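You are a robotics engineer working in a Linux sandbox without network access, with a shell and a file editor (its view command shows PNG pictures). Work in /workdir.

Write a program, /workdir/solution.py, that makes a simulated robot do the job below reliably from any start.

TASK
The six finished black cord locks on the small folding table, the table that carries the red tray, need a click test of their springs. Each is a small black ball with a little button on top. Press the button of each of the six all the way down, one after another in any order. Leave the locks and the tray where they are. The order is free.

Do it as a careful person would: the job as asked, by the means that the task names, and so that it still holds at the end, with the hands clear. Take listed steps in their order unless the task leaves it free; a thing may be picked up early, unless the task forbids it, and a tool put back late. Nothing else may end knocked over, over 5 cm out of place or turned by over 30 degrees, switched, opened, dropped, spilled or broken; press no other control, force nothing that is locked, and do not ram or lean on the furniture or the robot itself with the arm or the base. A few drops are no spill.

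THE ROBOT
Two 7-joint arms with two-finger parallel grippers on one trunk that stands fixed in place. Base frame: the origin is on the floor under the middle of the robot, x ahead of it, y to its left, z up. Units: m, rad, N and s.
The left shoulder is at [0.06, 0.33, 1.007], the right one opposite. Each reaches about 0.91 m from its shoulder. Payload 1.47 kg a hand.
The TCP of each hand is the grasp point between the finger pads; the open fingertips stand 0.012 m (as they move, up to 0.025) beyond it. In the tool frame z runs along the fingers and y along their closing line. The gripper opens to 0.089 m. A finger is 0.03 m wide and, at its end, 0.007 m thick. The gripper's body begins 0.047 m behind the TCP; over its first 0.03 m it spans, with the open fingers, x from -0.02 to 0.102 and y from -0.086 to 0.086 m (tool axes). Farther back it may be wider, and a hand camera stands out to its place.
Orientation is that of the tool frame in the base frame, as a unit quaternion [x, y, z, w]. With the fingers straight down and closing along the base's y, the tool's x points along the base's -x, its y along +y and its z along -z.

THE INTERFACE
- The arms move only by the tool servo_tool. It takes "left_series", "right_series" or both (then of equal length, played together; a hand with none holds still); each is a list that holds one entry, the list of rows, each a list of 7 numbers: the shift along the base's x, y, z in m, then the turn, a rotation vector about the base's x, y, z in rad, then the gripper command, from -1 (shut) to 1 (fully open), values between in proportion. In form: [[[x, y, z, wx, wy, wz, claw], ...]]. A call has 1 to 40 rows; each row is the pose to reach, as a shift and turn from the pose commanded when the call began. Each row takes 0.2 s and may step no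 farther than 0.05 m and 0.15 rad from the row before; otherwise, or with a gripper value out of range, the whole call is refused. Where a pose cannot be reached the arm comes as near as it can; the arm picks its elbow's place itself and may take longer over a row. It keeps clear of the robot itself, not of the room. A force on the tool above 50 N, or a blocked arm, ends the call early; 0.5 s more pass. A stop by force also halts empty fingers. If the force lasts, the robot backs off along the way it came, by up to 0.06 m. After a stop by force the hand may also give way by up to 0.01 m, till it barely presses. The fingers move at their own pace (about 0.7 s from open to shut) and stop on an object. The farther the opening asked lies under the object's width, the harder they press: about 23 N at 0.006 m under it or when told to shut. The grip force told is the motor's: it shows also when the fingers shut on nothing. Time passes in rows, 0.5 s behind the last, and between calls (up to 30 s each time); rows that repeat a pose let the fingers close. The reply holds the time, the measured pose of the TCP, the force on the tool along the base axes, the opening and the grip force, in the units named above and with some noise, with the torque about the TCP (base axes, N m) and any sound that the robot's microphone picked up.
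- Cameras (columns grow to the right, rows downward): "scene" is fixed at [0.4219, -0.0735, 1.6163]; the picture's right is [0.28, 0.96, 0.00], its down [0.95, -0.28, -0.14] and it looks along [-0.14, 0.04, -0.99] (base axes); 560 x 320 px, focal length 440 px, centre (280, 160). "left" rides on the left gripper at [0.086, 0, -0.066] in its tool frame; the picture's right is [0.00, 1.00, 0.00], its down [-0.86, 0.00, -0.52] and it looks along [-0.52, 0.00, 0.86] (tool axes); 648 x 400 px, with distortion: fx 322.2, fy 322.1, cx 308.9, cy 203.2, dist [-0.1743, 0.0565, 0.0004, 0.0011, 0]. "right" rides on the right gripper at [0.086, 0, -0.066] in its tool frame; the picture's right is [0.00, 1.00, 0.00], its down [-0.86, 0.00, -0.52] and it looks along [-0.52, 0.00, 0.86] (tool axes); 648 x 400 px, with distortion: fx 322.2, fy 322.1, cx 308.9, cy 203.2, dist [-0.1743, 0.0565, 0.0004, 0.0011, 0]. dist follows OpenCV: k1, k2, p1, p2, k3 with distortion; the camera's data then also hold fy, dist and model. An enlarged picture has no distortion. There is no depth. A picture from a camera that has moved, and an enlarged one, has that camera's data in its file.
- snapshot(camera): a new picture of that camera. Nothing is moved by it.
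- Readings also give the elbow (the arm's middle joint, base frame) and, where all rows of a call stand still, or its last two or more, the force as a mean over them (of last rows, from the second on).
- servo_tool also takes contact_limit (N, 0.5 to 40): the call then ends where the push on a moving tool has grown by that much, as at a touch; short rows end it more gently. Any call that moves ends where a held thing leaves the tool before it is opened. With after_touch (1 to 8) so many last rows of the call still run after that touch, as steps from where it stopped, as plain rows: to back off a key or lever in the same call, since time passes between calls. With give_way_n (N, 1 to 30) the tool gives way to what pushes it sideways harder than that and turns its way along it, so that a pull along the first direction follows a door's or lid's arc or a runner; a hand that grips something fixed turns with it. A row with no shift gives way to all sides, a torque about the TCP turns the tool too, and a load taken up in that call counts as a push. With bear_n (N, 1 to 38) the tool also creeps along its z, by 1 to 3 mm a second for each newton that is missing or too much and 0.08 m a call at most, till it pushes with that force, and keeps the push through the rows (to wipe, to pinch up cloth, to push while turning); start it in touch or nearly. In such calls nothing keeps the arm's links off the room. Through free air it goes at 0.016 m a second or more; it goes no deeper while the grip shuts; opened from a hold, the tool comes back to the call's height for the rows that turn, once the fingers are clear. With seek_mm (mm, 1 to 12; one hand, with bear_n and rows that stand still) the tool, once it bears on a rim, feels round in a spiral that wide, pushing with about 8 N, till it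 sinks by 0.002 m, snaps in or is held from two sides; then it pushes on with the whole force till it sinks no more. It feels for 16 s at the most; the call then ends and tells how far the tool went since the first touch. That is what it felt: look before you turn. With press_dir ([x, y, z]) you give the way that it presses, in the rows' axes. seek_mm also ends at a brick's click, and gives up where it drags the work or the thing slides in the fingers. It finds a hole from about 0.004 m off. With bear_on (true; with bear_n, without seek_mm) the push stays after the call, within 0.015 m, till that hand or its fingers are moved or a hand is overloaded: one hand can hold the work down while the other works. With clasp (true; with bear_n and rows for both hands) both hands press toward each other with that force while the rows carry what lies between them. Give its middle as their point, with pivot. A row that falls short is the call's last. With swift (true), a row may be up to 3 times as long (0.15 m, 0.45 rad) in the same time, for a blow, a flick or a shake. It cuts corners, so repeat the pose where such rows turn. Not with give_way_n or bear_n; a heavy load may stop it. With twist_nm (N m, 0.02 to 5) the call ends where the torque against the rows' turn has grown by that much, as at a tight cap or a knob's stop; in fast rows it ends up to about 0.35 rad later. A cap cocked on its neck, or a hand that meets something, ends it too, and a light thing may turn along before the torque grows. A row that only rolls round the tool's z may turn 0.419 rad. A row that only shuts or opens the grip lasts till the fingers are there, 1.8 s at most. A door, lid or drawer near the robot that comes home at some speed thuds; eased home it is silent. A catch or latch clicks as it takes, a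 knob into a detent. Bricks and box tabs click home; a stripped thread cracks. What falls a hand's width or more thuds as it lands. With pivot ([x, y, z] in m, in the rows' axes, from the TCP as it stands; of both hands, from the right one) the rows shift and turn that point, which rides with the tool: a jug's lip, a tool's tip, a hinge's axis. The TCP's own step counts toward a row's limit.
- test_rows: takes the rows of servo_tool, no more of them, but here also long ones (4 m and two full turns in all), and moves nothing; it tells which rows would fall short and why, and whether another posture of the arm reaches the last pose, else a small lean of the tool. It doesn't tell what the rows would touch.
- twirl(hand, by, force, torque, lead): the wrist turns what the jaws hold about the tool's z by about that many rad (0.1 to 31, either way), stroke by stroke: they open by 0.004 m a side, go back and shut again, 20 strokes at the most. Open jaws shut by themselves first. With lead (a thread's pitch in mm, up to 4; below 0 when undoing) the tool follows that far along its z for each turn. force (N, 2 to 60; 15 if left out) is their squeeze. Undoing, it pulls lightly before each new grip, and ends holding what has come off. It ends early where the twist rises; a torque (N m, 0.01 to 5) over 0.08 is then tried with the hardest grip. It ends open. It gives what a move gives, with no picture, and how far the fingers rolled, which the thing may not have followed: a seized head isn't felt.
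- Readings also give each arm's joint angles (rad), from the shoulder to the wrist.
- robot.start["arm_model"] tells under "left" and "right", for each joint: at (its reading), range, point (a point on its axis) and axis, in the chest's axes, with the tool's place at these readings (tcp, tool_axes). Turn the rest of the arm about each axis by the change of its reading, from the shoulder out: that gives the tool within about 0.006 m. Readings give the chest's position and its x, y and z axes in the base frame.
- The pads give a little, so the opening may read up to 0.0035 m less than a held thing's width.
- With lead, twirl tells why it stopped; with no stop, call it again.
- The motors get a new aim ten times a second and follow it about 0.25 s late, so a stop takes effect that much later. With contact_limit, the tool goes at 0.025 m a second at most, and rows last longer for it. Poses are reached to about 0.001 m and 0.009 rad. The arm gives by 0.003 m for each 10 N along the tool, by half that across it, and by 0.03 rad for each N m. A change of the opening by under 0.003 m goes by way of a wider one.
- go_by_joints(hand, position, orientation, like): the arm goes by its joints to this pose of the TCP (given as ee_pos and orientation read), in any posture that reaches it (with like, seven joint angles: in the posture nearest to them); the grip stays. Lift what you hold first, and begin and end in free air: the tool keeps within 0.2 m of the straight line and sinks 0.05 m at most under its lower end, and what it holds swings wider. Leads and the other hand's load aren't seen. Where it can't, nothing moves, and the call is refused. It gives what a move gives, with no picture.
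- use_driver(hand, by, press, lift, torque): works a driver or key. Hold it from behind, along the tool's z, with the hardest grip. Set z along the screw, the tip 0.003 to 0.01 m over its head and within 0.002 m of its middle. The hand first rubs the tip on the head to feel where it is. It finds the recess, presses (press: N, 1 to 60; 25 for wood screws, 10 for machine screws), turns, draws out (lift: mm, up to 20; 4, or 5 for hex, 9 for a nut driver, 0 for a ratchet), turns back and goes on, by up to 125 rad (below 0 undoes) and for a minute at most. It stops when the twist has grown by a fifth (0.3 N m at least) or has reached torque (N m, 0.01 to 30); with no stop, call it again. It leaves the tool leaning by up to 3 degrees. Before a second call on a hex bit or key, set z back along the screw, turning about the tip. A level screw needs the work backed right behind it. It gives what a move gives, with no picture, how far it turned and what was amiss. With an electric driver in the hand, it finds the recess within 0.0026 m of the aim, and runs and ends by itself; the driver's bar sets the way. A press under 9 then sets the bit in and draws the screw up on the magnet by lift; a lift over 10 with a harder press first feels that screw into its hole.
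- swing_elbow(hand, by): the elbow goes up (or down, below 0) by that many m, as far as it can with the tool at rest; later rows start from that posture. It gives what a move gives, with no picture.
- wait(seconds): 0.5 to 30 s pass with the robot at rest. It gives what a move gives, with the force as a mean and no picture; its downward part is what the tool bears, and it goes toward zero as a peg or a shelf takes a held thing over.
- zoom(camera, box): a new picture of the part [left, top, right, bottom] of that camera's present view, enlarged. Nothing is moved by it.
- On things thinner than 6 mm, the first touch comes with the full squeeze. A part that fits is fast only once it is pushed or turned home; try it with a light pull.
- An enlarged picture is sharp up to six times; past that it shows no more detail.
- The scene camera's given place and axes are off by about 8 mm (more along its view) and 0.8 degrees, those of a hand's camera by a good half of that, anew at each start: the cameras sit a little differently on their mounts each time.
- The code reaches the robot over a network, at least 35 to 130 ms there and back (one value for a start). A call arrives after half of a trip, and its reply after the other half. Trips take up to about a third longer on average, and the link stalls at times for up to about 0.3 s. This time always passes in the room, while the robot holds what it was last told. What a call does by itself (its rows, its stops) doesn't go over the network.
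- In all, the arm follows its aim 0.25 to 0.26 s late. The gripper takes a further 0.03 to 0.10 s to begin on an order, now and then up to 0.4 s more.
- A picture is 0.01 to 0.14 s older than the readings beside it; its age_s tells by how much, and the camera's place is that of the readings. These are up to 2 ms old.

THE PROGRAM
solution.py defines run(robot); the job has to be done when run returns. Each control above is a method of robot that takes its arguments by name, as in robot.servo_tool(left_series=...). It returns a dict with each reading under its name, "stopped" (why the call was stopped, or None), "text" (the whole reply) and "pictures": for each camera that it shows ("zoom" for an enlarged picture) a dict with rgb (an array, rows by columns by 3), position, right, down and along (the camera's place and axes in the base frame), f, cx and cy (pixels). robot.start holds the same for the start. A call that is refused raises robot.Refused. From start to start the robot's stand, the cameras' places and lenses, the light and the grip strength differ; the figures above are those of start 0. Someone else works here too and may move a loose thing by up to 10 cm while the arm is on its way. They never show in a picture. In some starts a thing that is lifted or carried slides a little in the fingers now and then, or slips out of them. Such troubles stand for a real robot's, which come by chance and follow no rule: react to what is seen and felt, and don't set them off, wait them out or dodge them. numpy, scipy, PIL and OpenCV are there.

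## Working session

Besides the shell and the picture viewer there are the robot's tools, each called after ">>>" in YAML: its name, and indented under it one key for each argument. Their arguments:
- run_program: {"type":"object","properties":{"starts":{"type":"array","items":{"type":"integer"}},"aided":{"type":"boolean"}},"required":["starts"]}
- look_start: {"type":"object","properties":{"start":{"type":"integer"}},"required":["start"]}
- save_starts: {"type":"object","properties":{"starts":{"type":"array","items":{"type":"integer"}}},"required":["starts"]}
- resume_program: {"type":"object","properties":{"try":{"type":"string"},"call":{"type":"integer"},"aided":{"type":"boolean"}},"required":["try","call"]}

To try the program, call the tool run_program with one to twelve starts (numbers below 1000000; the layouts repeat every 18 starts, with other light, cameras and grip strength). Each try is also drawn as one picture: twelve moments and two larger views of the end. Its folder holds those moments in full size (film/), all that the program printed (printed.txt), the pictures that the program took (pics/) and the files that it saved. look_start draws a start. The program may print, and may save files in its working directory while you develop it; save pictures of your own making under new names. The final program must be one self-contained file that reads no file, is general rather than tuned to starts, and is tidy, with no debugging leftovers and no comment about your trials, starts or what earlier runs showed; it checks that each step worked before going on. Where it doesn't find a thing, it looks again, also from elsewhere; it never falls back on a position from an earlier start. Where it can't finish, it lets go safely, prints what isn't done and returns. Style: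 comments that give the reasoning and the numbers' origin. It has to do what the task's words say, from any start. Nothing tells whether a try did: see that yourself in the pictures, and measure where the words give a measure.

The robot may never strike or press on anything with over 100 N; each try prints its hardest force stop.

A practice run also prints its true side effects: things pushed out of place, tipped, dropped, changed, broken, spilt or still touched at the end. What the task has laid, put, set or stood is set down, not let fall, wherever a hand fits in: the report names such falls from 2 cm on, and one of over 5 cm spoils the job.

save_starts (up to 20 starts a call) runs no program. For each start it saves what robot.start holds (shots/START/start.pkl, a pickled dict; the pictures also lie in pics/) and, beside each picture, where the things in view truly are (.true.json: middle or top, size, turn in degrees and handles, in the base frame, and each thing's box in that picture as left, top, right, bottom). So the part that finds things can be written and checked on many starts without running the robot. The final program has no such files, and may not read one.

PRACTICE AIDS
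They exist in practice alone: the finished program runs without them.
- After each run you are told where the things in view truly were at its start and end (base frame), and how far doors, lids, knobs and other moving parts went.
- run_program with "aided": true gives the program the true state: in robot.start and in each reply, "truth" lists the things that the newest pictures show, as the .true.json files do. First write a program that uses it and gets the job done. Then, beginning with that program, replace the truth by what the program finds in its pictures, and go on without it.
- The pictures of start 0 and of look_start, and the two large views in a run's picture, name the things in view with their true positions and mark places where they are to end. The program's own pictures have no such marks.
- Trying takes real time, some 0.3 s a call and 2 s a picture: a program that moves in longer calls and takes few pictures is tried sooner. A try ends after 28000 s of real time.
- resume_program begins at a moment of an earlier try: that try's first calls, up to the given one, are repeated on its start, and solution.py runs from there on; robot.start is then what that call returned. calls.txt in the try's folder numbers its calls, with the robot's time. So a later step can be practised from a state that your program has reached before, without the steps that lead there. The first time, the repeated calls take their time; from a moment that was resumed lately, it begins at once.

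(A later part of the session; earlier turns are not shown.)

View /workdir/runs/002_start0/film.png

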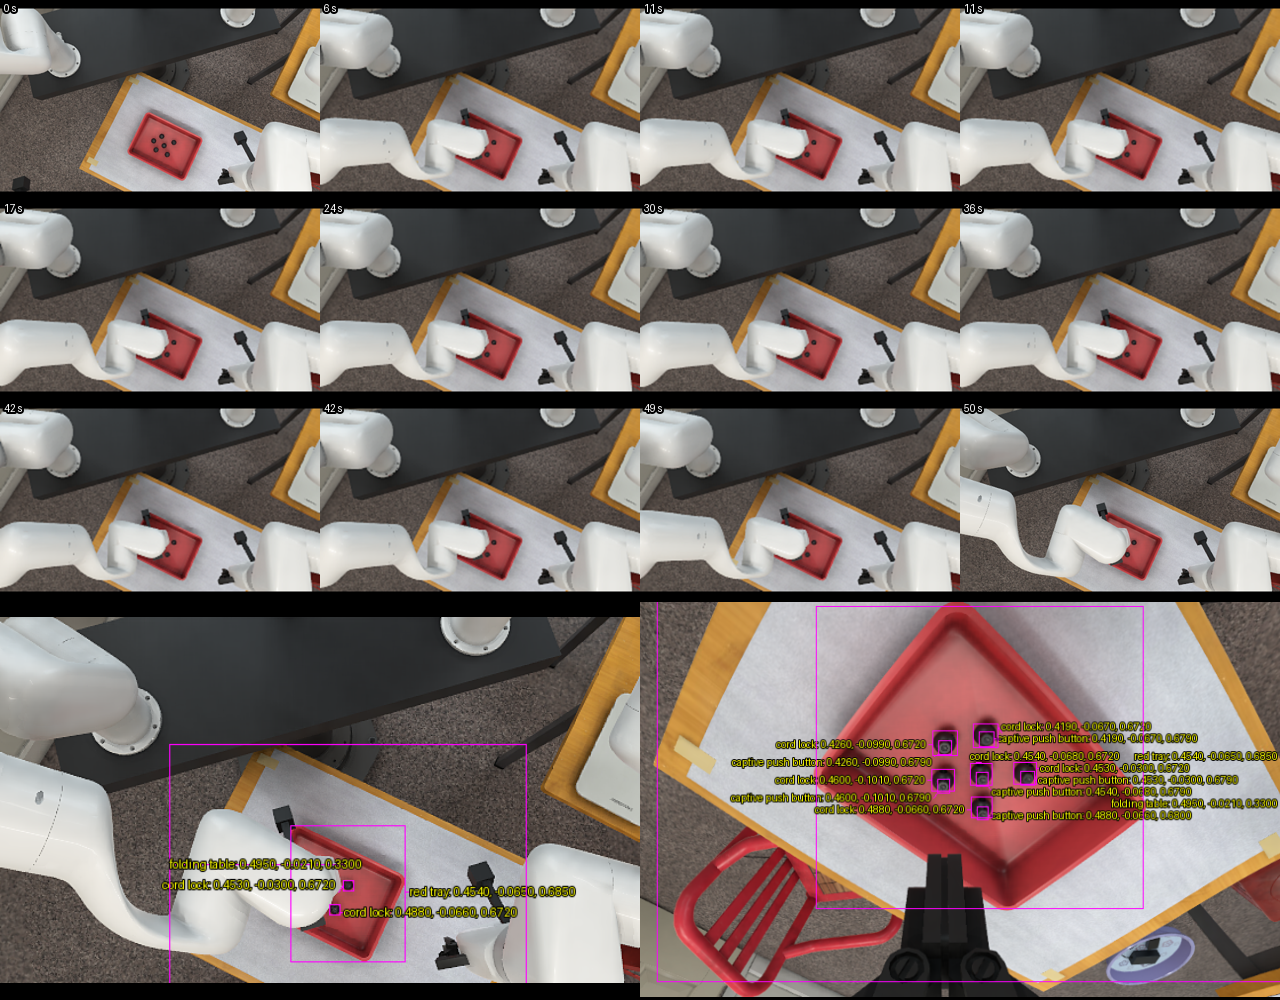

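```bash
cd /workdir; python3 -c "
from PIL import Image
ims=[Image.open(f'runs/002_start0/pics/{n}_zoom.png') for n in ['003','006','045']]
print([i.size for i in ims])
W=sum(i.size[0] for i in ims);H=max(i.size[1] for i in ims)
o=Image.new('RGB',(W,H));x=0
for i in ims: o.paste(i,(x,0));x+=i.size[0]
o.save('my/z.png')
"; cat runs/002_start0/pics/00[36]_zoom.json
```

```text
[(648, 398), (648, 398), (648, 398)]
{"position": [0.3407, -0.1006, 0.8075], "right": [0.0028, 1.0, -0.0006], "down": [0.8576, -0.002, 0.5143], "along": [0.5143, -0.002, -0.8576], "f": 832.1, "cx": 321.3, "cy": 113.2, "age_s": 0.036}{"position": [0.3407, -0.1007, 0.7846], "right": [0.0028, 1.0, -0.0006], "down": [0.8576, -0.0021, 0.5143], "along": [0.5143, -0.002, -0.8576], "f": 949.4, "cx": 320.9, "cy": 9.4, "age_s": 0.022}
```

View /workdir/my/z.png

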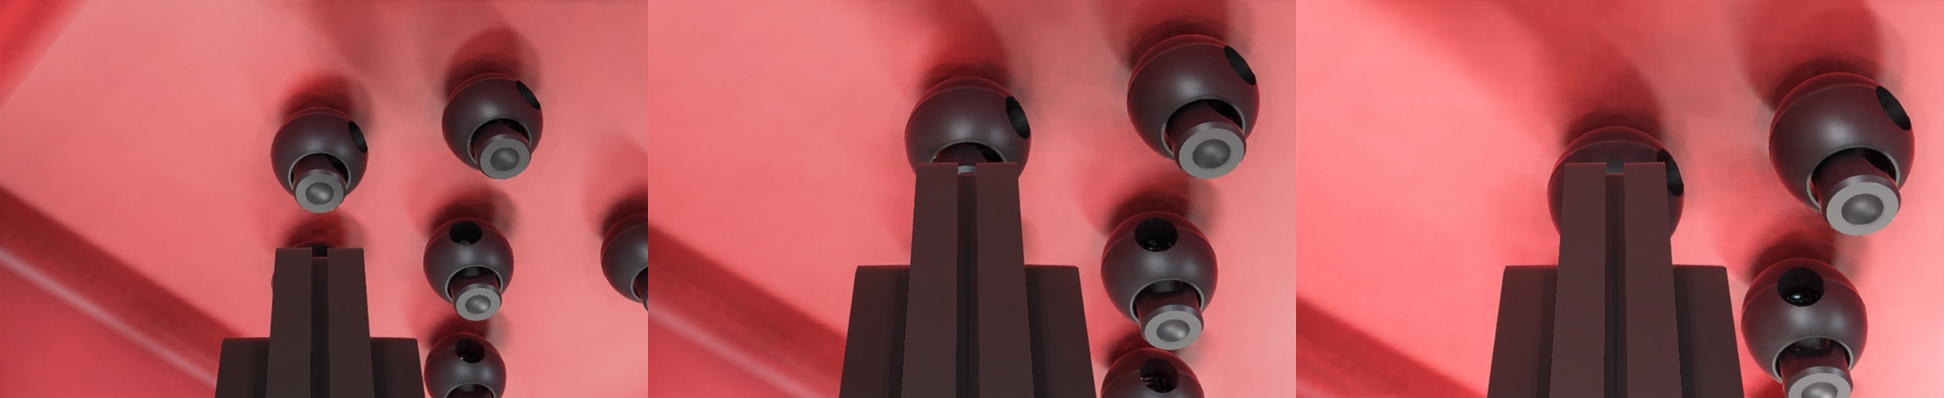

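```bash
cd /workdir; cat > solution.py <<'EOF'
import numpy as np, pickle
from scipy.spatial.transform import Rotation as R
DOWN = R.from_quat([0, 1, 0, 0])

def run(robot):
    S = {"r": robot.start}
    log = []
    def locks():
        return np.array([t["centre"] for t in S["r"]["truth"] if t["name"] == "cord lock"])
    def move(hand, p, yaw=0.0, claw=-1, step=0.04, hold=1, **kw):
        r = S["r"]
        d = np.array(p)-r[hand+"_ee_pos"]
        w = (R.from_rotvec([0, 0, yaw])*DOWN*R.from_quat(r[hand+"_orientation"]).inv()).as_rotvec()
        n = int(max(1, np.ceil(np.linalg.norm(d)/step), np.ceil(np.linalg.norm(w)/0.14)))
        rows = [[*(d*(i+1)/n), *(w*(i+1)/n), claw] for i in range(n)]
        rows += [rows[-1]]*hold
        S["r"] = r = robot.servo_tool(**{hand+"_series": [[[float(x) for x in row] for row in rows]]}, **kw)
        e = np.array(r[hand+"_ee_pos"])-p
        if r["stopped"] or np.linalg.norm(e) > 0.002: print("move", hand, p, yaw, e.round(4), r["stopped"])
        return r
    def snap(hand, tag):
        S["r"] = r = robot.snapshot(camera=hand)
        log.append(dict(tag=tag, hand=hand, pic=r["pictures"][hand], truth=r["truth"], pos=r[hand+"_ee_pos"], q=r[hand+"_orientation"]))
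        return r
    tray = [t for t in robot.start["truth"] if t["name"] == "red tray"][0]
    c = np.array(tray["centre"]); c[2] = 0.672
    hand = "right" if c[1] < 0.0 else "left"
    other = "left" if hand == "right" else "right"
    sg = 1 if hand == "left" else -1
    move(other, [0.5, -sg*0.36, 0.98], claw=1)
    move(hand, c+[0, 0, 0.22]); snap(hand, "high")
    print(hand, [l for l in S["r"]["text"].splitlines() if "allow" in l], S["r"][hand+"_joint angles"])
    for yaw in (-0.7, 0.7, 0):
        r = move(hand, c+[0, 0, 0.13], yaw); snap(hand, "survey")
        print(yaw, [l for l in r["text"].splitlines() if "allow" in l], r[hand+"_joint angles"], r["clock"], locks()[:, :2].tolist())
    done = []
    for k in range(6):
        L = [l for l in locks() if all(np.linalg.norm(l[:2]-d[:2]) > 0.008 for d in done)]
        if not L: break
        l = L[0]
        move(hand, l+[0, 0, 0.075]); snap(hand, "hover")
        L = locks(); l2 = L[np.argmin(np.linalg.norm(L-l, axis=1))]
        if np.linalg.norm(l2-l) > 0.003:
            print("MOVED", l, l2)
            l = l2
            move(hand, l+[0, 0, 0.075])
        move(hand, l+[0, 0, 0.047], step=0.015, hold=0)
        t0 = S["r"]["clock"]
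        if k % 2 == 0:
            r = robot.servo_tool(**{hand+"_series": [[[0, 0, 0, 0, 0, 0, -1]]*10]}, bear_n=7)
        else:
            r = robot.servo_tool(**{hand+"_series": [[[0, 0, -0.0008*(i+1), 0, 0, 0, -1] for i in range(28)]]}, contact_limit=5)
        S["r"] = r
        print(k, l, round(r["clock"]-t0, 1), r[hand+"_ee_pos"], r[hand+"_force"], r.get(hand+"_mean force"), r["stopped"], r.get("heard"), [t["now"] for t in r["truth"] if "now" in t])
        if k < 2: print([x for x in r["text"].splitlines() if not x.startswith(("left_", "right_", "chest"))], list(r.keys()))
        r = move(hand, l+[0, 0, 0.13], step=0.02)
        print("  up", r.get("heard"))
        done.append(l)
        if k in (1, 5): snap(hand, "after")
    move(hand, c+[0, 0, 0.25])
    pickle.dump(log, open("log.pkl", "wb"))
EOF
```

```text
(no output)
```

>>> run_program:
  starts: [1,2,3]
  aided: true

```text
start 1: the program crashed; ended at 4 s after 3 calls; force stops 0; side effects: none; picture: runs/003_start1/film.png
truly, at the start (base frame, m): captive push button middle [0.453, 0.073, 0.679], slid to -0.0 (shut 0.0, open 0.003); captive push button middle [0.426, 0.041, 0.679], slid to -0.0 (shut 0.0, open 0.003); captive push button middle [0.459, 0.04, 0.679], slid to -0.0 (shut 0.0, open 0.003); captive push button middle [0.419, 0.075, 0.679], slid to -0.0 (shut 0.0, open 0.003); captive push button middle [0.488, 0.075, 0.68], slid to -0.0 (shut 0.0, open 0.003); captive push button middle [0.453, 0.111, 0.679], slid to -0.0 (shut 0.0, open 0.003); cord lock middle [0.453, 0.111, 0.672], turned 162.0 degrees; cord lock middle [0.488, 0.075, 0.672], turned 178.0 degrees; red tray middle [0.454, 0.076, 0.685], turned 48.0 degrees; cord lock middle [0.459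, 0.04, 0.672], turned 177.0 degrees; cord lock middle [0.453, 0.073, 0.672], turned -171.0 degrees; cord lock middle [0.419, 0.075, 0.672], turned 138.0 degrees; cord lock middle [0.426, 0.041, 0.672], turned 123.0 degrees; folding table middle [0.495, 0.12, 0.33], turned 45.0 degrees; kitchen scale middle [0.389, 0.686, 0.709], turned -135.0 degrees
truly, at the end (base frame, m): captive push button middle [0.453, 0.073, 0.679], slid to -0.0 (shut 0.0, open 0.003); captive push button middle [0.426, 0.041, 0.679], slid to -0.0 (shut 0.0, open 0.003); captive push button middle [0.459, 0.04, 0.679], slid to -0.0 (shut 0.0, open 0.003); captive push button middle [0.419, 0.075, 0.679], slid to -0.0 (shut 0.0, open 0.003); captive push button middle [0.488, 0.075, 0.68], slid to -0.0 (shut 0.0, open 0.003); captive push button middle [0.453, 0.111, 0.679], slid to -0.0 (shut 0.0, open 0.003); red tray middle [0.454, 0.076, 0.685], turned 48.0 degrees; cord lock middle [0.453, 0.073, 0.672], turned -171.0 degrees; cord lock middle [0.488, 0.075, 0.672], turned 178.0 degrees; cord lock middle [0.453, 0.111, 0.672], turned 162.0 degrees; cord lock middle [0.419, 0.075, 0.672], turned 138.0 degrees; cord lock middle [0.459, 0.04, 0.672], turned 177.0 degrees; cord lock middle [0.426, 0.041, 0.672], turned 123.0 degrees; folding table middle [0.495, 0.12, 0.33], turned 45.0 degrees
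truly, parts that move: captive push button slides from 0 (shut) to 3 (open) mm: -0 at the start, -0 to -0 on the way, -0 at the end
move right [0.5, -0.36, 0.98] 0.0 [-0.0015  0.0008  0.0011] None
Traceback (most recent call last):
  File "solution.py", line 31, in run
    move(hand, c+[0, 0, 0.22]); snap(hand, "high")
                                ~~~~^^^^^^^^^^^^^^
  File "solution.py", line 23, in snap
    log.append(dict(tag=tag, hand=hand, pic=r["pictures"][hand], truth=r["truth"], pos=r[hand+"_ee_pos"], q=r[hand+"_orientation"]))
                                                                                       ~^^^^^^^^^^^^^^^^
KeyError: 'left_ee_pos'

start 2: the program crashed; ended at 4 s after 3 calls; force stops 0; side effects: none; picture: runs/003_start2/film.png
truly, at the start (base frame, m): captive push button middle [0.453, 0.002, 0.679], slid to -0.0 (shut 0.0, open 0.003); captive push button middle [0.426, -0.029, 0.679], slid to -0.0 (shut 0.0, open 0.003); captive push button middle [0.459, -0.03, 0.679], slid to -0.0 (shut 0.0, open 0.003); captive push button middle [0.419, 0.004, 0.679], slid to -0.0 (shut 0.0, open 0.003); captive push button middle [0.488, 0.004, 0.68], slid to -0.0 (shut 0.0, open 0.003); captive push button middle [0.453, 0.04, 0.679], slid to -0.0 (shut 0.0, open 0.003); cord lock middle [0.453, 0.04, 0.672], turned 162.0 degrees; cord lock middle [0.419, 0.004, 0.672], turned 138.0 degrees; cord lock middle [0.459, -0.03, 0.672], turned 177.0 degrees; red tray middle [0.454, 0.005, 0.685], turned 48.0 degrees; cord lock middle [0.453, 0.002, 0.672], turned -171.0 degrees; cord lock middle [0.426, -0.029, 0.672], turned 123.0 degrees; cord lock middle [0.488, 0.004, 0.672], turned 178.0 degrees; folding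 table middle [0.495, 0.049, 0.33], turned 45.0 degrees
truly, at the end (base frame, m): captive push button middle [0.453, 0.002, 0.679], slid to -0.0 (shut 0.0, open 0.003); captive push button middle [0.426, -0.029, 0.679], slid to -0.0 (shut 0.0, open 0.003); captive push button middle [0.459, -0.03, 0.679], slid to -0.0 (shut 0.0, open 0.003); captive push button middle [0.419, 0.004, 0.679], slid to -0.0 (shut 0.0, open 0.003); captive push button middle [0.488, 0.004, 0.68], slid to -0.0 (shut 0.0, open 0.003); captive push button middle [0.453, 0.04, 0.679], slid to -0.0 (shut 0.0, open 0.003); red tray middle [0.454, 0.005, 0.685], turned 48.0 degrees; cord lock middle [0.453, 0.002, 0.672], turned -171.0 degrees; cord lock middle [0.488, 0.004, 0.672], turned 178.0 degrees; cord lock middle [0.453, 0.04, 0.672], turned 162.0 degrees; cord lock middle [0.419, 0.004, 0.672], turned 138.0 degrees; cord lock middle [0.459, -0.03, 0.672], turned 177.0 degrees; cord lock middle [0.426, -0.029, 0.672], turned 123.0 degrees; folding table middle [0.495, 0.049, 0.33], turned 45.0 degrees
truly, parts that move: captive push button slides from 0 (shut) to 3 (open) mm: -0 at the start, -0 to -0 on the way, -0 at the end
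Traceback (most recent call last):
  File "solution.py", line 31, in run
    move(hand, c+[0, 0, 0.22]); snap(hand, "high")
                                ~~~~^^^^^^^^^^^^^^
  File "solution.py", line 23, in snap
    log.append(dict(tag=tag, hand=hand, pic=r["pictures"][hand], truth=r["truth"], pos=r[hand+"_ee_pos"], q=r[hand+"_orientation"]))
                                                                                       ~^^^^^^^^^^^^^^^^
KeyError: 'left_ee_pos'

start 3: the program crashed; ended at 6 s after 3 calls; force stops 0; side effects: none; picture: runs/003_start3/film.png
truly, at the start (base frame, m): captive push button middle [0.453, -0.068, 0.679], slid to -0.0 (shut 0.0, open 0.003); captive push button middle [0.459, -0.101, 0.679], slid to -0.0 (shut 0.0, open 0.003); captive push button middle [0.488, -0.066, 0.68], slid to -0.0 (shut 0.0, open 0.003); captive push button middle [0.453, -0.03, 0.679], slid to -0.0 (shut 0.0, open 0.003); cord lock middle [0.453, -0.03, 0.672], turned 162.0 degrees; cord lock middle [0.488, -0.066, 0.672], turned 178.0 degrees; cord lock middle [0.459, -0.101, 0.672], turned 177.0 degrees; red tray middle [0.454, -0.065, 0.685], turned 48.0 degrees; cord lock middle [0.426, -0.1, 0.672], turned 123.0 degrees; cord lock middle [0.453, -0.069, 0.672], turned -171.0 degrees; cord lock middle [0.419, -0.067, 0.672], turned 138.0 degrees; folding table middle [0.495, -0.021, 0.33], turned 45.0 degrees
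truly, at the end (base frame, m): captive push button middle [0.453, -0.068, 0.679], slid to -0.0 (shut 0.0, open 0.003); captive push button middle [0.426, -0.1, 0.679], slid to -0.0 (shut 0.0, open 0.003); captive push button middle [0.459, -0.101, 0.679], slid to -0.0 (shut 0.0, open 0.003); captive push button middle [0.419, -0.067, 0.679], slid to -0.0 (shut 0.0, open 0.003); captive push button middle [0.488, -0.066, 0.68], slid to -0.0 (shut 0.0, open 0.003); captive push button middle [0.453, -0.03, 0.679], slid to -0.0 (shut 0.0, open 0.003); red tray middle [0.454, -0.065, 0.685], turned 48.0 degrees; cord lock middle [0.453, -0.069, 0.672], turned -171.0 degrees; cord lock middle [0.488, -0.066, 0.672], turned 178.0 degrees; cord lock middle [0.459, -0.101, 0.672], turned 177.0 degrees; cord lock middle [0.453, -0.03, 0.672], turned 162.0 degrees; cord lock middle [0.419, -0.067, 0.672], turned 138.0 degrees; cord lock middle [0.426, -0.1, 0.672], turned 123.0 degrees; folding table middle [0.495, -0.021, 0.33], turned 45.0 degrees; kitchen scale middle [0.389, 0.544, 0.709], turned -135.0 degrees
truly, parts that move: captive push button slides from 0 (shut) to 3 (open) mm: -0 at the start, -0 to -0 on the way, -0 at the end
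Traceback (most recent call last):
  File "solution.py", line 31, in run
    move(hand, c+[0, 0, 0.22]); snap(hand, "high")
                                ~~~~^^^^^^^^^^^^^^
  File "solution.py", line 23, in snap
    log.append(dict(tag=tag, hand=hand, pic=r["pictures"][hand], truth=r["truth"], pos=r[hand+"_ee_pos"], q=r[hand+"_orientation"]))
                                                                                       ~^^^^^^^^^^^^^^^^
KeyError: 'right_ee_pos'
```

```bash
cd /workdir; python3 - <<'EOF'
s=open('solution.py').read()
s=s.replace('''        S["r"] = r = robot.snapshot(camera=hand)
''','''        r = robot.snapshot(camera=hand)
        S["r"] = r = {**S["r"], **r}
''').replace('''    print(hand, [l for l in S["r"]["text"].splitlines() if "allow" in l], S["r"][hand+"_joint angles"])
''','')
open('solution.py','w').write(s)
EOF
```

```text
(no output)
```

>>> run_program:
  starts: [1,3]
  aided: true

```text
start 1: the program ran to its end; ended at 59 s after 42 calls; force stops 0; side effects: none; picture: runs/004_start1/film.png
truly, at the start (base frame, m): captive push button middle [0.453, 0.073, 0.679], slid to -0.0 (shut 0.0, open 0.003); captive push button middle [0.426, 0.041, 0.679], slid to -0.0 (shut 0.0, open 0.003); captive push button middle [0.459, 0.04, 0.679], slid to -0.0 (shut 0.0, open 0.003); captive push button middle [0.419, 0.075, 0.679], slid to -0.0 (shut 0.0, open 0.003); captive push button middle [0.488, 0.075, 0.68], slid to -0.0 (shut 0.0, open 0.003); captive push button middle [0.453, 0.111, 0.679], slid to -0.0 (shut 0.0, open 0.003); cord lock middle [0.453, 0.111, 0.672], turned 162.0 degrees; cord lock middle [0.488, 0.075, 0.672], turned 178.0 degrees; red tray middle [0.454, 0.076, 0.685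], turned 48.0 degrees; cord lock middle [0.459, 0.04, 0.672], turned 177.0 degrees; cord lock middle [0.453, 0.073, 0.672], turned -171.0 degrees; cord lock middle [0.419, 0.075, 0.672], turned 138.0 degrees; cord lock middle [0.426, 0.041, 0.672], turned 123.0 degrees; folding table middle [0.495, 0.12, 0.33], turned 45.0 degrees; kitchen scale middle [0.389, 0.686, 0.709], turned -135.0 degrees
truly, at the end (base frame, m): captive push button middle [0.453, 0.073, 0.679], slid to -0.0 (shut 0.0, open 0.003); captive push button middle [0.427, 0.041, 0.679], slid to -0.0 (shut 0.0, open 0.003); captive push button middle [0.459, 0.04, 0.679], slid to -0.0 (shut 0.0, open 0.003); captive push button middle [0.418, 0.076, 0.679], slid to -0.0 (shut 0.0, open 0.003); captive push button middle [0.488, 0.075, 0.68], slid to -0.0 (shut 0.0, open 0.003); captive push button middle [0.453, 0.111, 0.679], slid to -0.0 (shut 0.0, open 0.003); red tray middle [0.454, 0.076, 0.685], turned 48.0 degrees; cord lock middle [0.453, 0.073, 0.672], turned -171.0 degrees; cord lock middle [0.488, 0.075, 0.672], turned 178.0 degrees; cord lock middle [0.453, 0.111, 0.672], turned 162.0 degrees; cord lock middle [0.418, 0.076, 0.672], turned 138.0 degrees; cord lock middle [0.459, 0.04, 0.672], turned 177.0 degrees; cord lock middle [0.427, 0.041, 0.672], turned 123.0 degrees; folding table middle [0.495, 0.12, 0.33], turned 45.0 degrees
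truly, parts that move: captive push button slides from 0 (shut) to 3 (open) mm: -0 at the start, -0 to 3.4 on the way, -0 at the end
e', 'right_wrist_torque', 'right_opening', 'right_gripper_force', 'right_joint angles', 'right_elbow', "left joints allow a turn about the tool's z of", 'chest position', 'chest axes', 'heard', 'truth', 'pictures']
move left [0.453 0.073 0.802] 0.0 [-0.0008  0.0009 -0.0029] None
  up None
1 [0.419 0.074 0.672] 4.8 [0.4215, 0.0736, 0.706] [-0.7, 0.3, 3.1] None stopped in row 21 (left hand): the force on the tool changed by as much as was asked; the commanded pose now lies on the row's line, as far along as the tool got click [-0.0, -0.0, 0.0026, -0.0, -0.0]
['clock: 24.2', "left joints allow a turn about the tool's z of: [5.934, -0.175]", 'heard: click', "stopped in row 21 (left hand): the force on the tool changed by as much as was asked; the commanded pose now lies on the row's line, as far along as the tool got"] ['stopped', 'text', 'clock', 'left_ee_pos', 'left_orientation', 'left_force', 'left_wrist_torque', 'left_opening', 'left_gripper_force', 'left_joint angles', 'left_elbow', 'right_ee_pos', 'right_orientation', 'right_force', 'right_wrist_torque', 'right_opening', 'right_gripper_force', 'right_joint angles', 'right_elbow', "left joints allow a turn about the tool's z of", 'chest position', 'chest axes', 'heard', 'stopped in row 21 (left hand)', 'truth', 'pictures']
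  up None
2 [0.426 0.041 0.672] 2.6 [0.4271, 0.0401, 0.7051] [-1.2, -0.1, 7.2] [-0.59, 0.08, 3.44] None click [-0.0, 0.0034, -0.0, -0.0, -0.0]
move left [0.426 0.041 0.802] 0.0 [ 0.     -0.0006 -0.0033] None
  up None
3 [0.46  0.04  0.672] 4.7 [0.4601, 0.0407, 0.7063] [-0.6, -0.1, 2.4] None stopped in row 21 (left hand): the force on the tool changed by as much as was asked; the commanded pose now lies on the row's line, as far along as the tool got click [-0.0, -0.0, 0.0028, -0.0, -0.0, -0.0]
move left [0.46  0.04  0.802] 0.0 [-0.0021  0.0008 -0.0005] None
  up None
4 [0.488 0.075 0.672] 2.6 [0.4889, 0.0748, 0.7052] [0.3, -0.9, 7.1] [-0.54, 0.1, 3.7] None click [-0.0, -0.0, -0.0, -0.0, 0.0034, -0.0]
move left [0.488 0.075 0.802] 0.0 [ 0.      0.0008 -0.0034] None
  up None
move left [0.453 0.111 0.747] 0.0 [-0.0022 -0.0012 -0.0004] None
5 [0.453 0.111 0.672] 4.8 [0.455, 0.1119, 0.7061] [-0.2, -0.1, 2.9] None stopped in row 21 (left hand): the force on the tool changed by as much as was asked; the commanded pose now lies on the row's line, as far along as the tool got click [-0.0, -0.0, -0.0, -0.0, -0.0, 0.0026]
  up None
move left [0.454 0.076 0.922] 0.0 [ 0.0013  0.0026 -0.0004] None

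start 3: the program ran to its end; ended at 59 s after 42 calls; force stops 0; side effects: none; picture: runs/004_start3/film.png
truly, at the start (base frame, m): captive push button middle [0.453, -0.068, 0.679], slid to -0.0 (shut 0.0, open 0.003); captive push button middle [0.459, -0.101, 0.679], slid to -0.0 (shut 0.0, open 0.003); captive push button middle [0.488, -0.066, 0.68], slid to -0.0 (shut 0.0, open 0.003); captive push button middle [0.453, -0.03, 0.679], slid to -0.0 (shut 0.0, open 0.003); cord lock middle [0.453, -0.03, 0.672], turned 162.0 degrees; cord lock middle [0.488, -0.066, 0.672], turned 178.0 degrees; cord lock middle [0.459, -0.101, 0.672], turned 177.0 degrees; red tray middle [0.454, -0.065, 0.685], turned 48.0 degrees; cord lock middle [0.426, -0.1, 0.672], turned 123.0 degrees; cord lock middle [0.453, -0.069, 0.672], turned -171.0 degrees; cord lock middle [0.419, -0.067, 0.672], turned 138.0 degrees; folding table middle [0.495, -0.021, 0.33], turned 45.0 degrees
truly, at the end (base frame, m): captive push button middle [0.454, -0.068, 0.679], slid to -0.0 (shut 0.0, open 0.003); captive push button middle [0.426, -0.099, 0.679], slid to -0.0 (shut 0.0, open 0.003); captive push button middle [0.46, -0.101, 0.679], slid to -0.0 (shut 0.0, open 0.003); captive push button middle [0.418, -0.066, 0.679], slid to -0.0 (shut 0.0, open 0.003); captive push button middle [0.488, -0.067, 0.68], slid to -0.0 (shut 0.0, open 0.003); captive push button middle [0.453, -0.03, 0.679], slid to -0.0 (shut 0.0, open 0.003); red tray middle [0.454, -0.065, 0.685], turned 48.0 degrees; cord lock middle [0.454, -0.068, 0.672], turned -171.0 degrees; cord lock middle [0.488, -0.067, 0.672], turned 178.0 degrees; cord lock middle [0.418, -0.066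, 0.672], turned 138.0 degrees; cord lock middle [0.453, -0.03, 0.672], turned 162.0 degrees; cord lock middle [0.46, -0.101, 0.672], turned 177.0 degrees; cord lock middle [0.426, -0.099, 0.672], turned 123.0 degrees; kitchen scale middle [0.389, 0.544, 0.709], turned -135.0 degrees; folding table middle [0.495, -0.021, 0.33], turned 45.0 degrees
truly, parts that move: captive push button slides from 0 (shut) to 3 (open) mm: -0 at the start, -0 to 3.4 on the way, -0 at the end
_gripper_force', 'right_joint angles', 'right_elbow', "right joints allow a turn about the tool's z of", 'chest position', 'chest axes', 'heard', 'truth', 'pictures']
move right [ 0.453 -0.069  0.802] 0.0 [-0.0021  0.0003 -0.0029] None
  up None
1 [ 0.419 -0.067  0.672] 4.8 [0.4202, -0.0674, 0.7059] [-0.1, -0.3, 2.2] None stopped in row 21 (right hand): the force on the tool changed by as much as was asked; the commanded pose now lies on the row's line, as far along as the tool got click [-0.0, -0.0, 0.0026, -0.0]
['clock: 25.7', "right joints allow a turn about the tool's z of: [6.283, -1.396]", 'heard: click', "stopped in row 21 (right hand): the force on the tool changed by as much as was asked; the commanded pose now lies on the row's line, as far along as the tool got"] ['stopped', 'text', 'clock', 'left_ee_pos', 'left_orientation', 'left_force', 'left_wrist_torque', 'left_opening', 'left_gripper_force', 'left_joint angles', 'left_elbow', 'right_ee_pos', 'right_orientation', 'right_force', 'right_wrist_torque', 'right_opening', 'right_gripper_force', 'right_joint angles', 'right_elbow', "right joints allow a turn about the tool's z of", 'chest position', 'chest axes', 'heard', 'stopped in row 21 (right hand)', 'truth', 'pictures']
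  up None
move right [ 0.426 -0.1    0.747] 0.0 [ 0.     -0.0025 -0.0002] None
move right [ 0.426 -0.1    0.719] 0.0 [ 0.      0.0025 -0.    ] None
2 [ 0.426 -0.1    0.672] 2.5 [0.4264, -0.0969, 0.7052] [0.0, -1.2, 7.3] [-0.1, -0.53, 3.28] None click [-0.0, 0.0034, -0.0, -0.0, -0.0]
move right [ 0.426 -0.1    0.802] 0.0 [-0.0014 -0.0006 -0.0021] None
  up None
3 [ 0.46  -0.101  0.672] 4.7 [0.4601, -0.1012, 0.7062] [-1.1, -0.3, 3.0] None stopped in row 21 (right hand): the force on the tool changed by as much as was asked; the commanded pose now lies on the row's line, as far along as the tool got click [-0.0, -0.0, 0.0026, -0.0, -0.0, -0.0]
  up None
4 [ 0.488 -0.066  0.672] 2.6 [0.4886, -0.0667, 0.7051] [0.8, -0.1, 6.2] [-0.48, -0.13, 3.67] None click [-0.0, -0.0, -0.0, -0.0, 0.0034, -0.0]
  up None
5 [ 0.453 -0.03   0.672] 4.4 [0.4527, -0.031, 0.7063] [0.0, -0.4, 2.9] None stopped in row 19 (right hand): the force on the tool changed by as much as was asked; the commanded pose now lies on the row's line, as far along as the tool got click [-0.0, -0.0, -0.0, -0.0, -0.0, 0.0026]
move right [ 0.453 -0.03   0.802] 0.0 [-0.0007 -0.0021  0.0011] None
  up None
move right [ 0.454 -0.065  0.922] 0.0 [-0.0013 -0.0002 -0.0029] None
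```

```bash
cd /workdir; for r in 004_start1 004_start3; do head -12 runs/$r/printed.txt | cut -c1-330; ls runs/$r; done; python3 - <<'EOF'
import pickle, numpy as np
from PIL import Image
log=pickle.load(open('runs/004_start1/log.pkl','rb'))
ims=[l['pic']['rgb'] for l in log]
print([l['tag'] for l in log])
Image.fromarray(np.vstack([np.hstack(ims[r*3:r*3+3]) for r in range(3)])).save('my/z.png')
EOF
```

```text
-0.7 ["left joints allow a turn about the tool's z of: [5.934, -0.873]"] [-1.358, -0.838, 1.826, 2.155, 1.004, 1.018, 2.335] 6.5 [[0.453, 0.073], [0.488, 0.075], [0.459, 0.04], [0.453, 0.111], [0.419, 0.075], [0.426, 0.041]]
0.7 ["left joints allow a turn about the tool's z of: [6.109, 0.0]"] [-1.318, -1.682, 1.41, 2.121, 1.583, 1.768, 3.067] 8.9 [[0.453, 0.073], [0.488, 0.075], [0.453, 0.111], [0.419, 0.075], [0.459, 0.04], [0.426, 0.041]]
0 ["left joints allow a turn about the tool's z of: [5.934, -0.175]"] [-1.314, -1.669, 1.415, 2.122, 1.576, 1.756, 2.847] 10.2 [[0.453, 0.073], [0.488, 0.075], [0.453, 0.111], [0.419, 0.075], [0.459, 0.04], [0.426, 0.041]]
0 [0.453 0.073 0.672] 2.6 [0.4531, 0.0735, 0.705] [-0.3, 0.6, 7.6] [-0.41, 0.18, 3.67] None click [0.0034, -0.0, -0.0, -0.0, -0.0, -0.0]
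['clock: 15.2', "left joints allow a turn about the tool's z of: [5.934, -0.175]", 'heard: click'] ['stopped', 'text', 'clock', 'left_ee_pos', 'left_orientation', 'left_force', 'left_mean force', 'left_wrist_torque', 'left_opening', 'left_gripper_force', 'left_joint angles', 'left_elbow', 'right_ee_pos', 'right_orientation', 'ri
move left [0.453 0.073 0.802] 0.0 [-0.0008  0.0009 -0.0029] None
  up None
1 [0.419 0.074 0.672] 4.8 [0.4215, 0.0736, 0.706] [-0.7, 0.3, 3.1] None stopped in row 21 (left hand): the force on the tool changed by as much as was asked; the commanded pose now lies on the row's line, as far along as the tool got click [-0.0, -0.0, 0.0026, -0.0, -0.0]
['clock: 24.2', "left joints allow a turn about the tool's z of: [5.934, -0.175]", 'heard: click', "stopped in row 21 (left hand): the force on the tool changed by as much as was asked; the commanded pose now lies on the row's line, as far along as the tool got"] ['stopped', 'text', 'clock', 'left_ee_pos', 'left_orientation', 'l
  up None
2 [0.426 0.041 0.672] 2.6 [0.4271, 0.0401, 0.7051] [-1.2, -0.1, 7.2] [-0.59, 0.08, 3.44] None click [-0.0, 0.0034, -0.0, -0.0, -0.0]
move left [0.426 0.041 0.802] 0.0 [ 0.     -0.0006 -0.0033] None
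calls.txt
film
film.png
log.pkl
pics
printed.txt
solution.py
-0.7 ["right joints allow a turn about the tool's z of: [4.887, -1.92]"] [-0.358, 0.487, 0.972, 2.189, -0.602, 0.759, -1.426] 7.3 [[0.453, -0.069], [0.488, -0.066], [0.459, -0.101], [0.453, -0.03], [0.419, -0.067], [0.426, -0.1]]
0.7 ["right joints allow a turn about the tool's z of: [6.283, -0.524]"] [-0.531, 0.672, 1.19, 2.161, -0.838, 0.89, -2.67] 10.2 [[0.453, -0.069], [0.488, -0.066], [0.453, -0.03], [0.419, -0.067], [0.459, -0.101], [0.426, -0.1]]
0 ["right joints allow a turn about the tool's z of: [5.585, -1.222]"] [-0.459, 0.576, 1.093, 2.171, -0.719, 0.822, -2.044] 12.2 [[0.453, -0.069], [0.488, -0.066], [0.453, -0.03], [0.419, -0.067], [0.459, -0.101], [0.426, -0.1]]
0 [ 0.453 -0.069  0.672] 2.6 [0.4541, -0.0685, 0.7053] [-1.8, 0.0, 6.4] [-0.62, -0.41, 3.4] None click [0.0034, -0.0, -0.0, -0.0, -0.0]
['clock: 17.0', "right joints allow a turn about the tool's z of: [6.283, -1.222]", 'heard: click'] ['stopped', 'text', 'clock', 'left_ee_pos', 'left_orientation', 'left_force', 'left_mean force', 'left_wrist_torque', 'left_opening', 'left_gripper_force', 'left_joint angles', 'left_elbow', 'right_ee_pos', 'right_orientation', 'r
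move right [ 0.453 -0.069  0.802] 0.0 [-0.0021  0.0003 -0.0029] None
  up None
1 [ 0.419 -0.067  0.672] 4.8 [0.4202, -0.0674, 0.7059] [-0.1, -0.3, 2.2] None stopped in row 21 (right hand): the force on the tool changed by as much as was asked; the commanded pose now lies on the row's line, as far along as the tool got click [-0.0, -0.0, 0.0026, -0.0]
['clock: 25.7', "right joints allow a turn about the tool's z of: [6.283, -1.396]", 'heard: click', "stopped in row 21 (right hand): the force on the tool changed by as much as was asked; the commanded pose now lies on the row's line, as far along as the tool got"] ['stopped', 'text', 'clock', 'left_ee_pos', 'left_orientation', 
  up None
move right [ 0.426 -0.1    0.747] 0.0 [ 0.     -0.0025 -0.0002] None
move right [ 0.426 -0.1    0.719] 0.0 [ 0.      0.0025 -0.    ] None
calls.txt
film
film.png
log.pkl
pics
printed.txt
solution.py
['high', 'survey', 'survey', 'survey', 'hover', 'hover', 'after', 'hover', 'hover', 'hover', 'hover', 'after']
```

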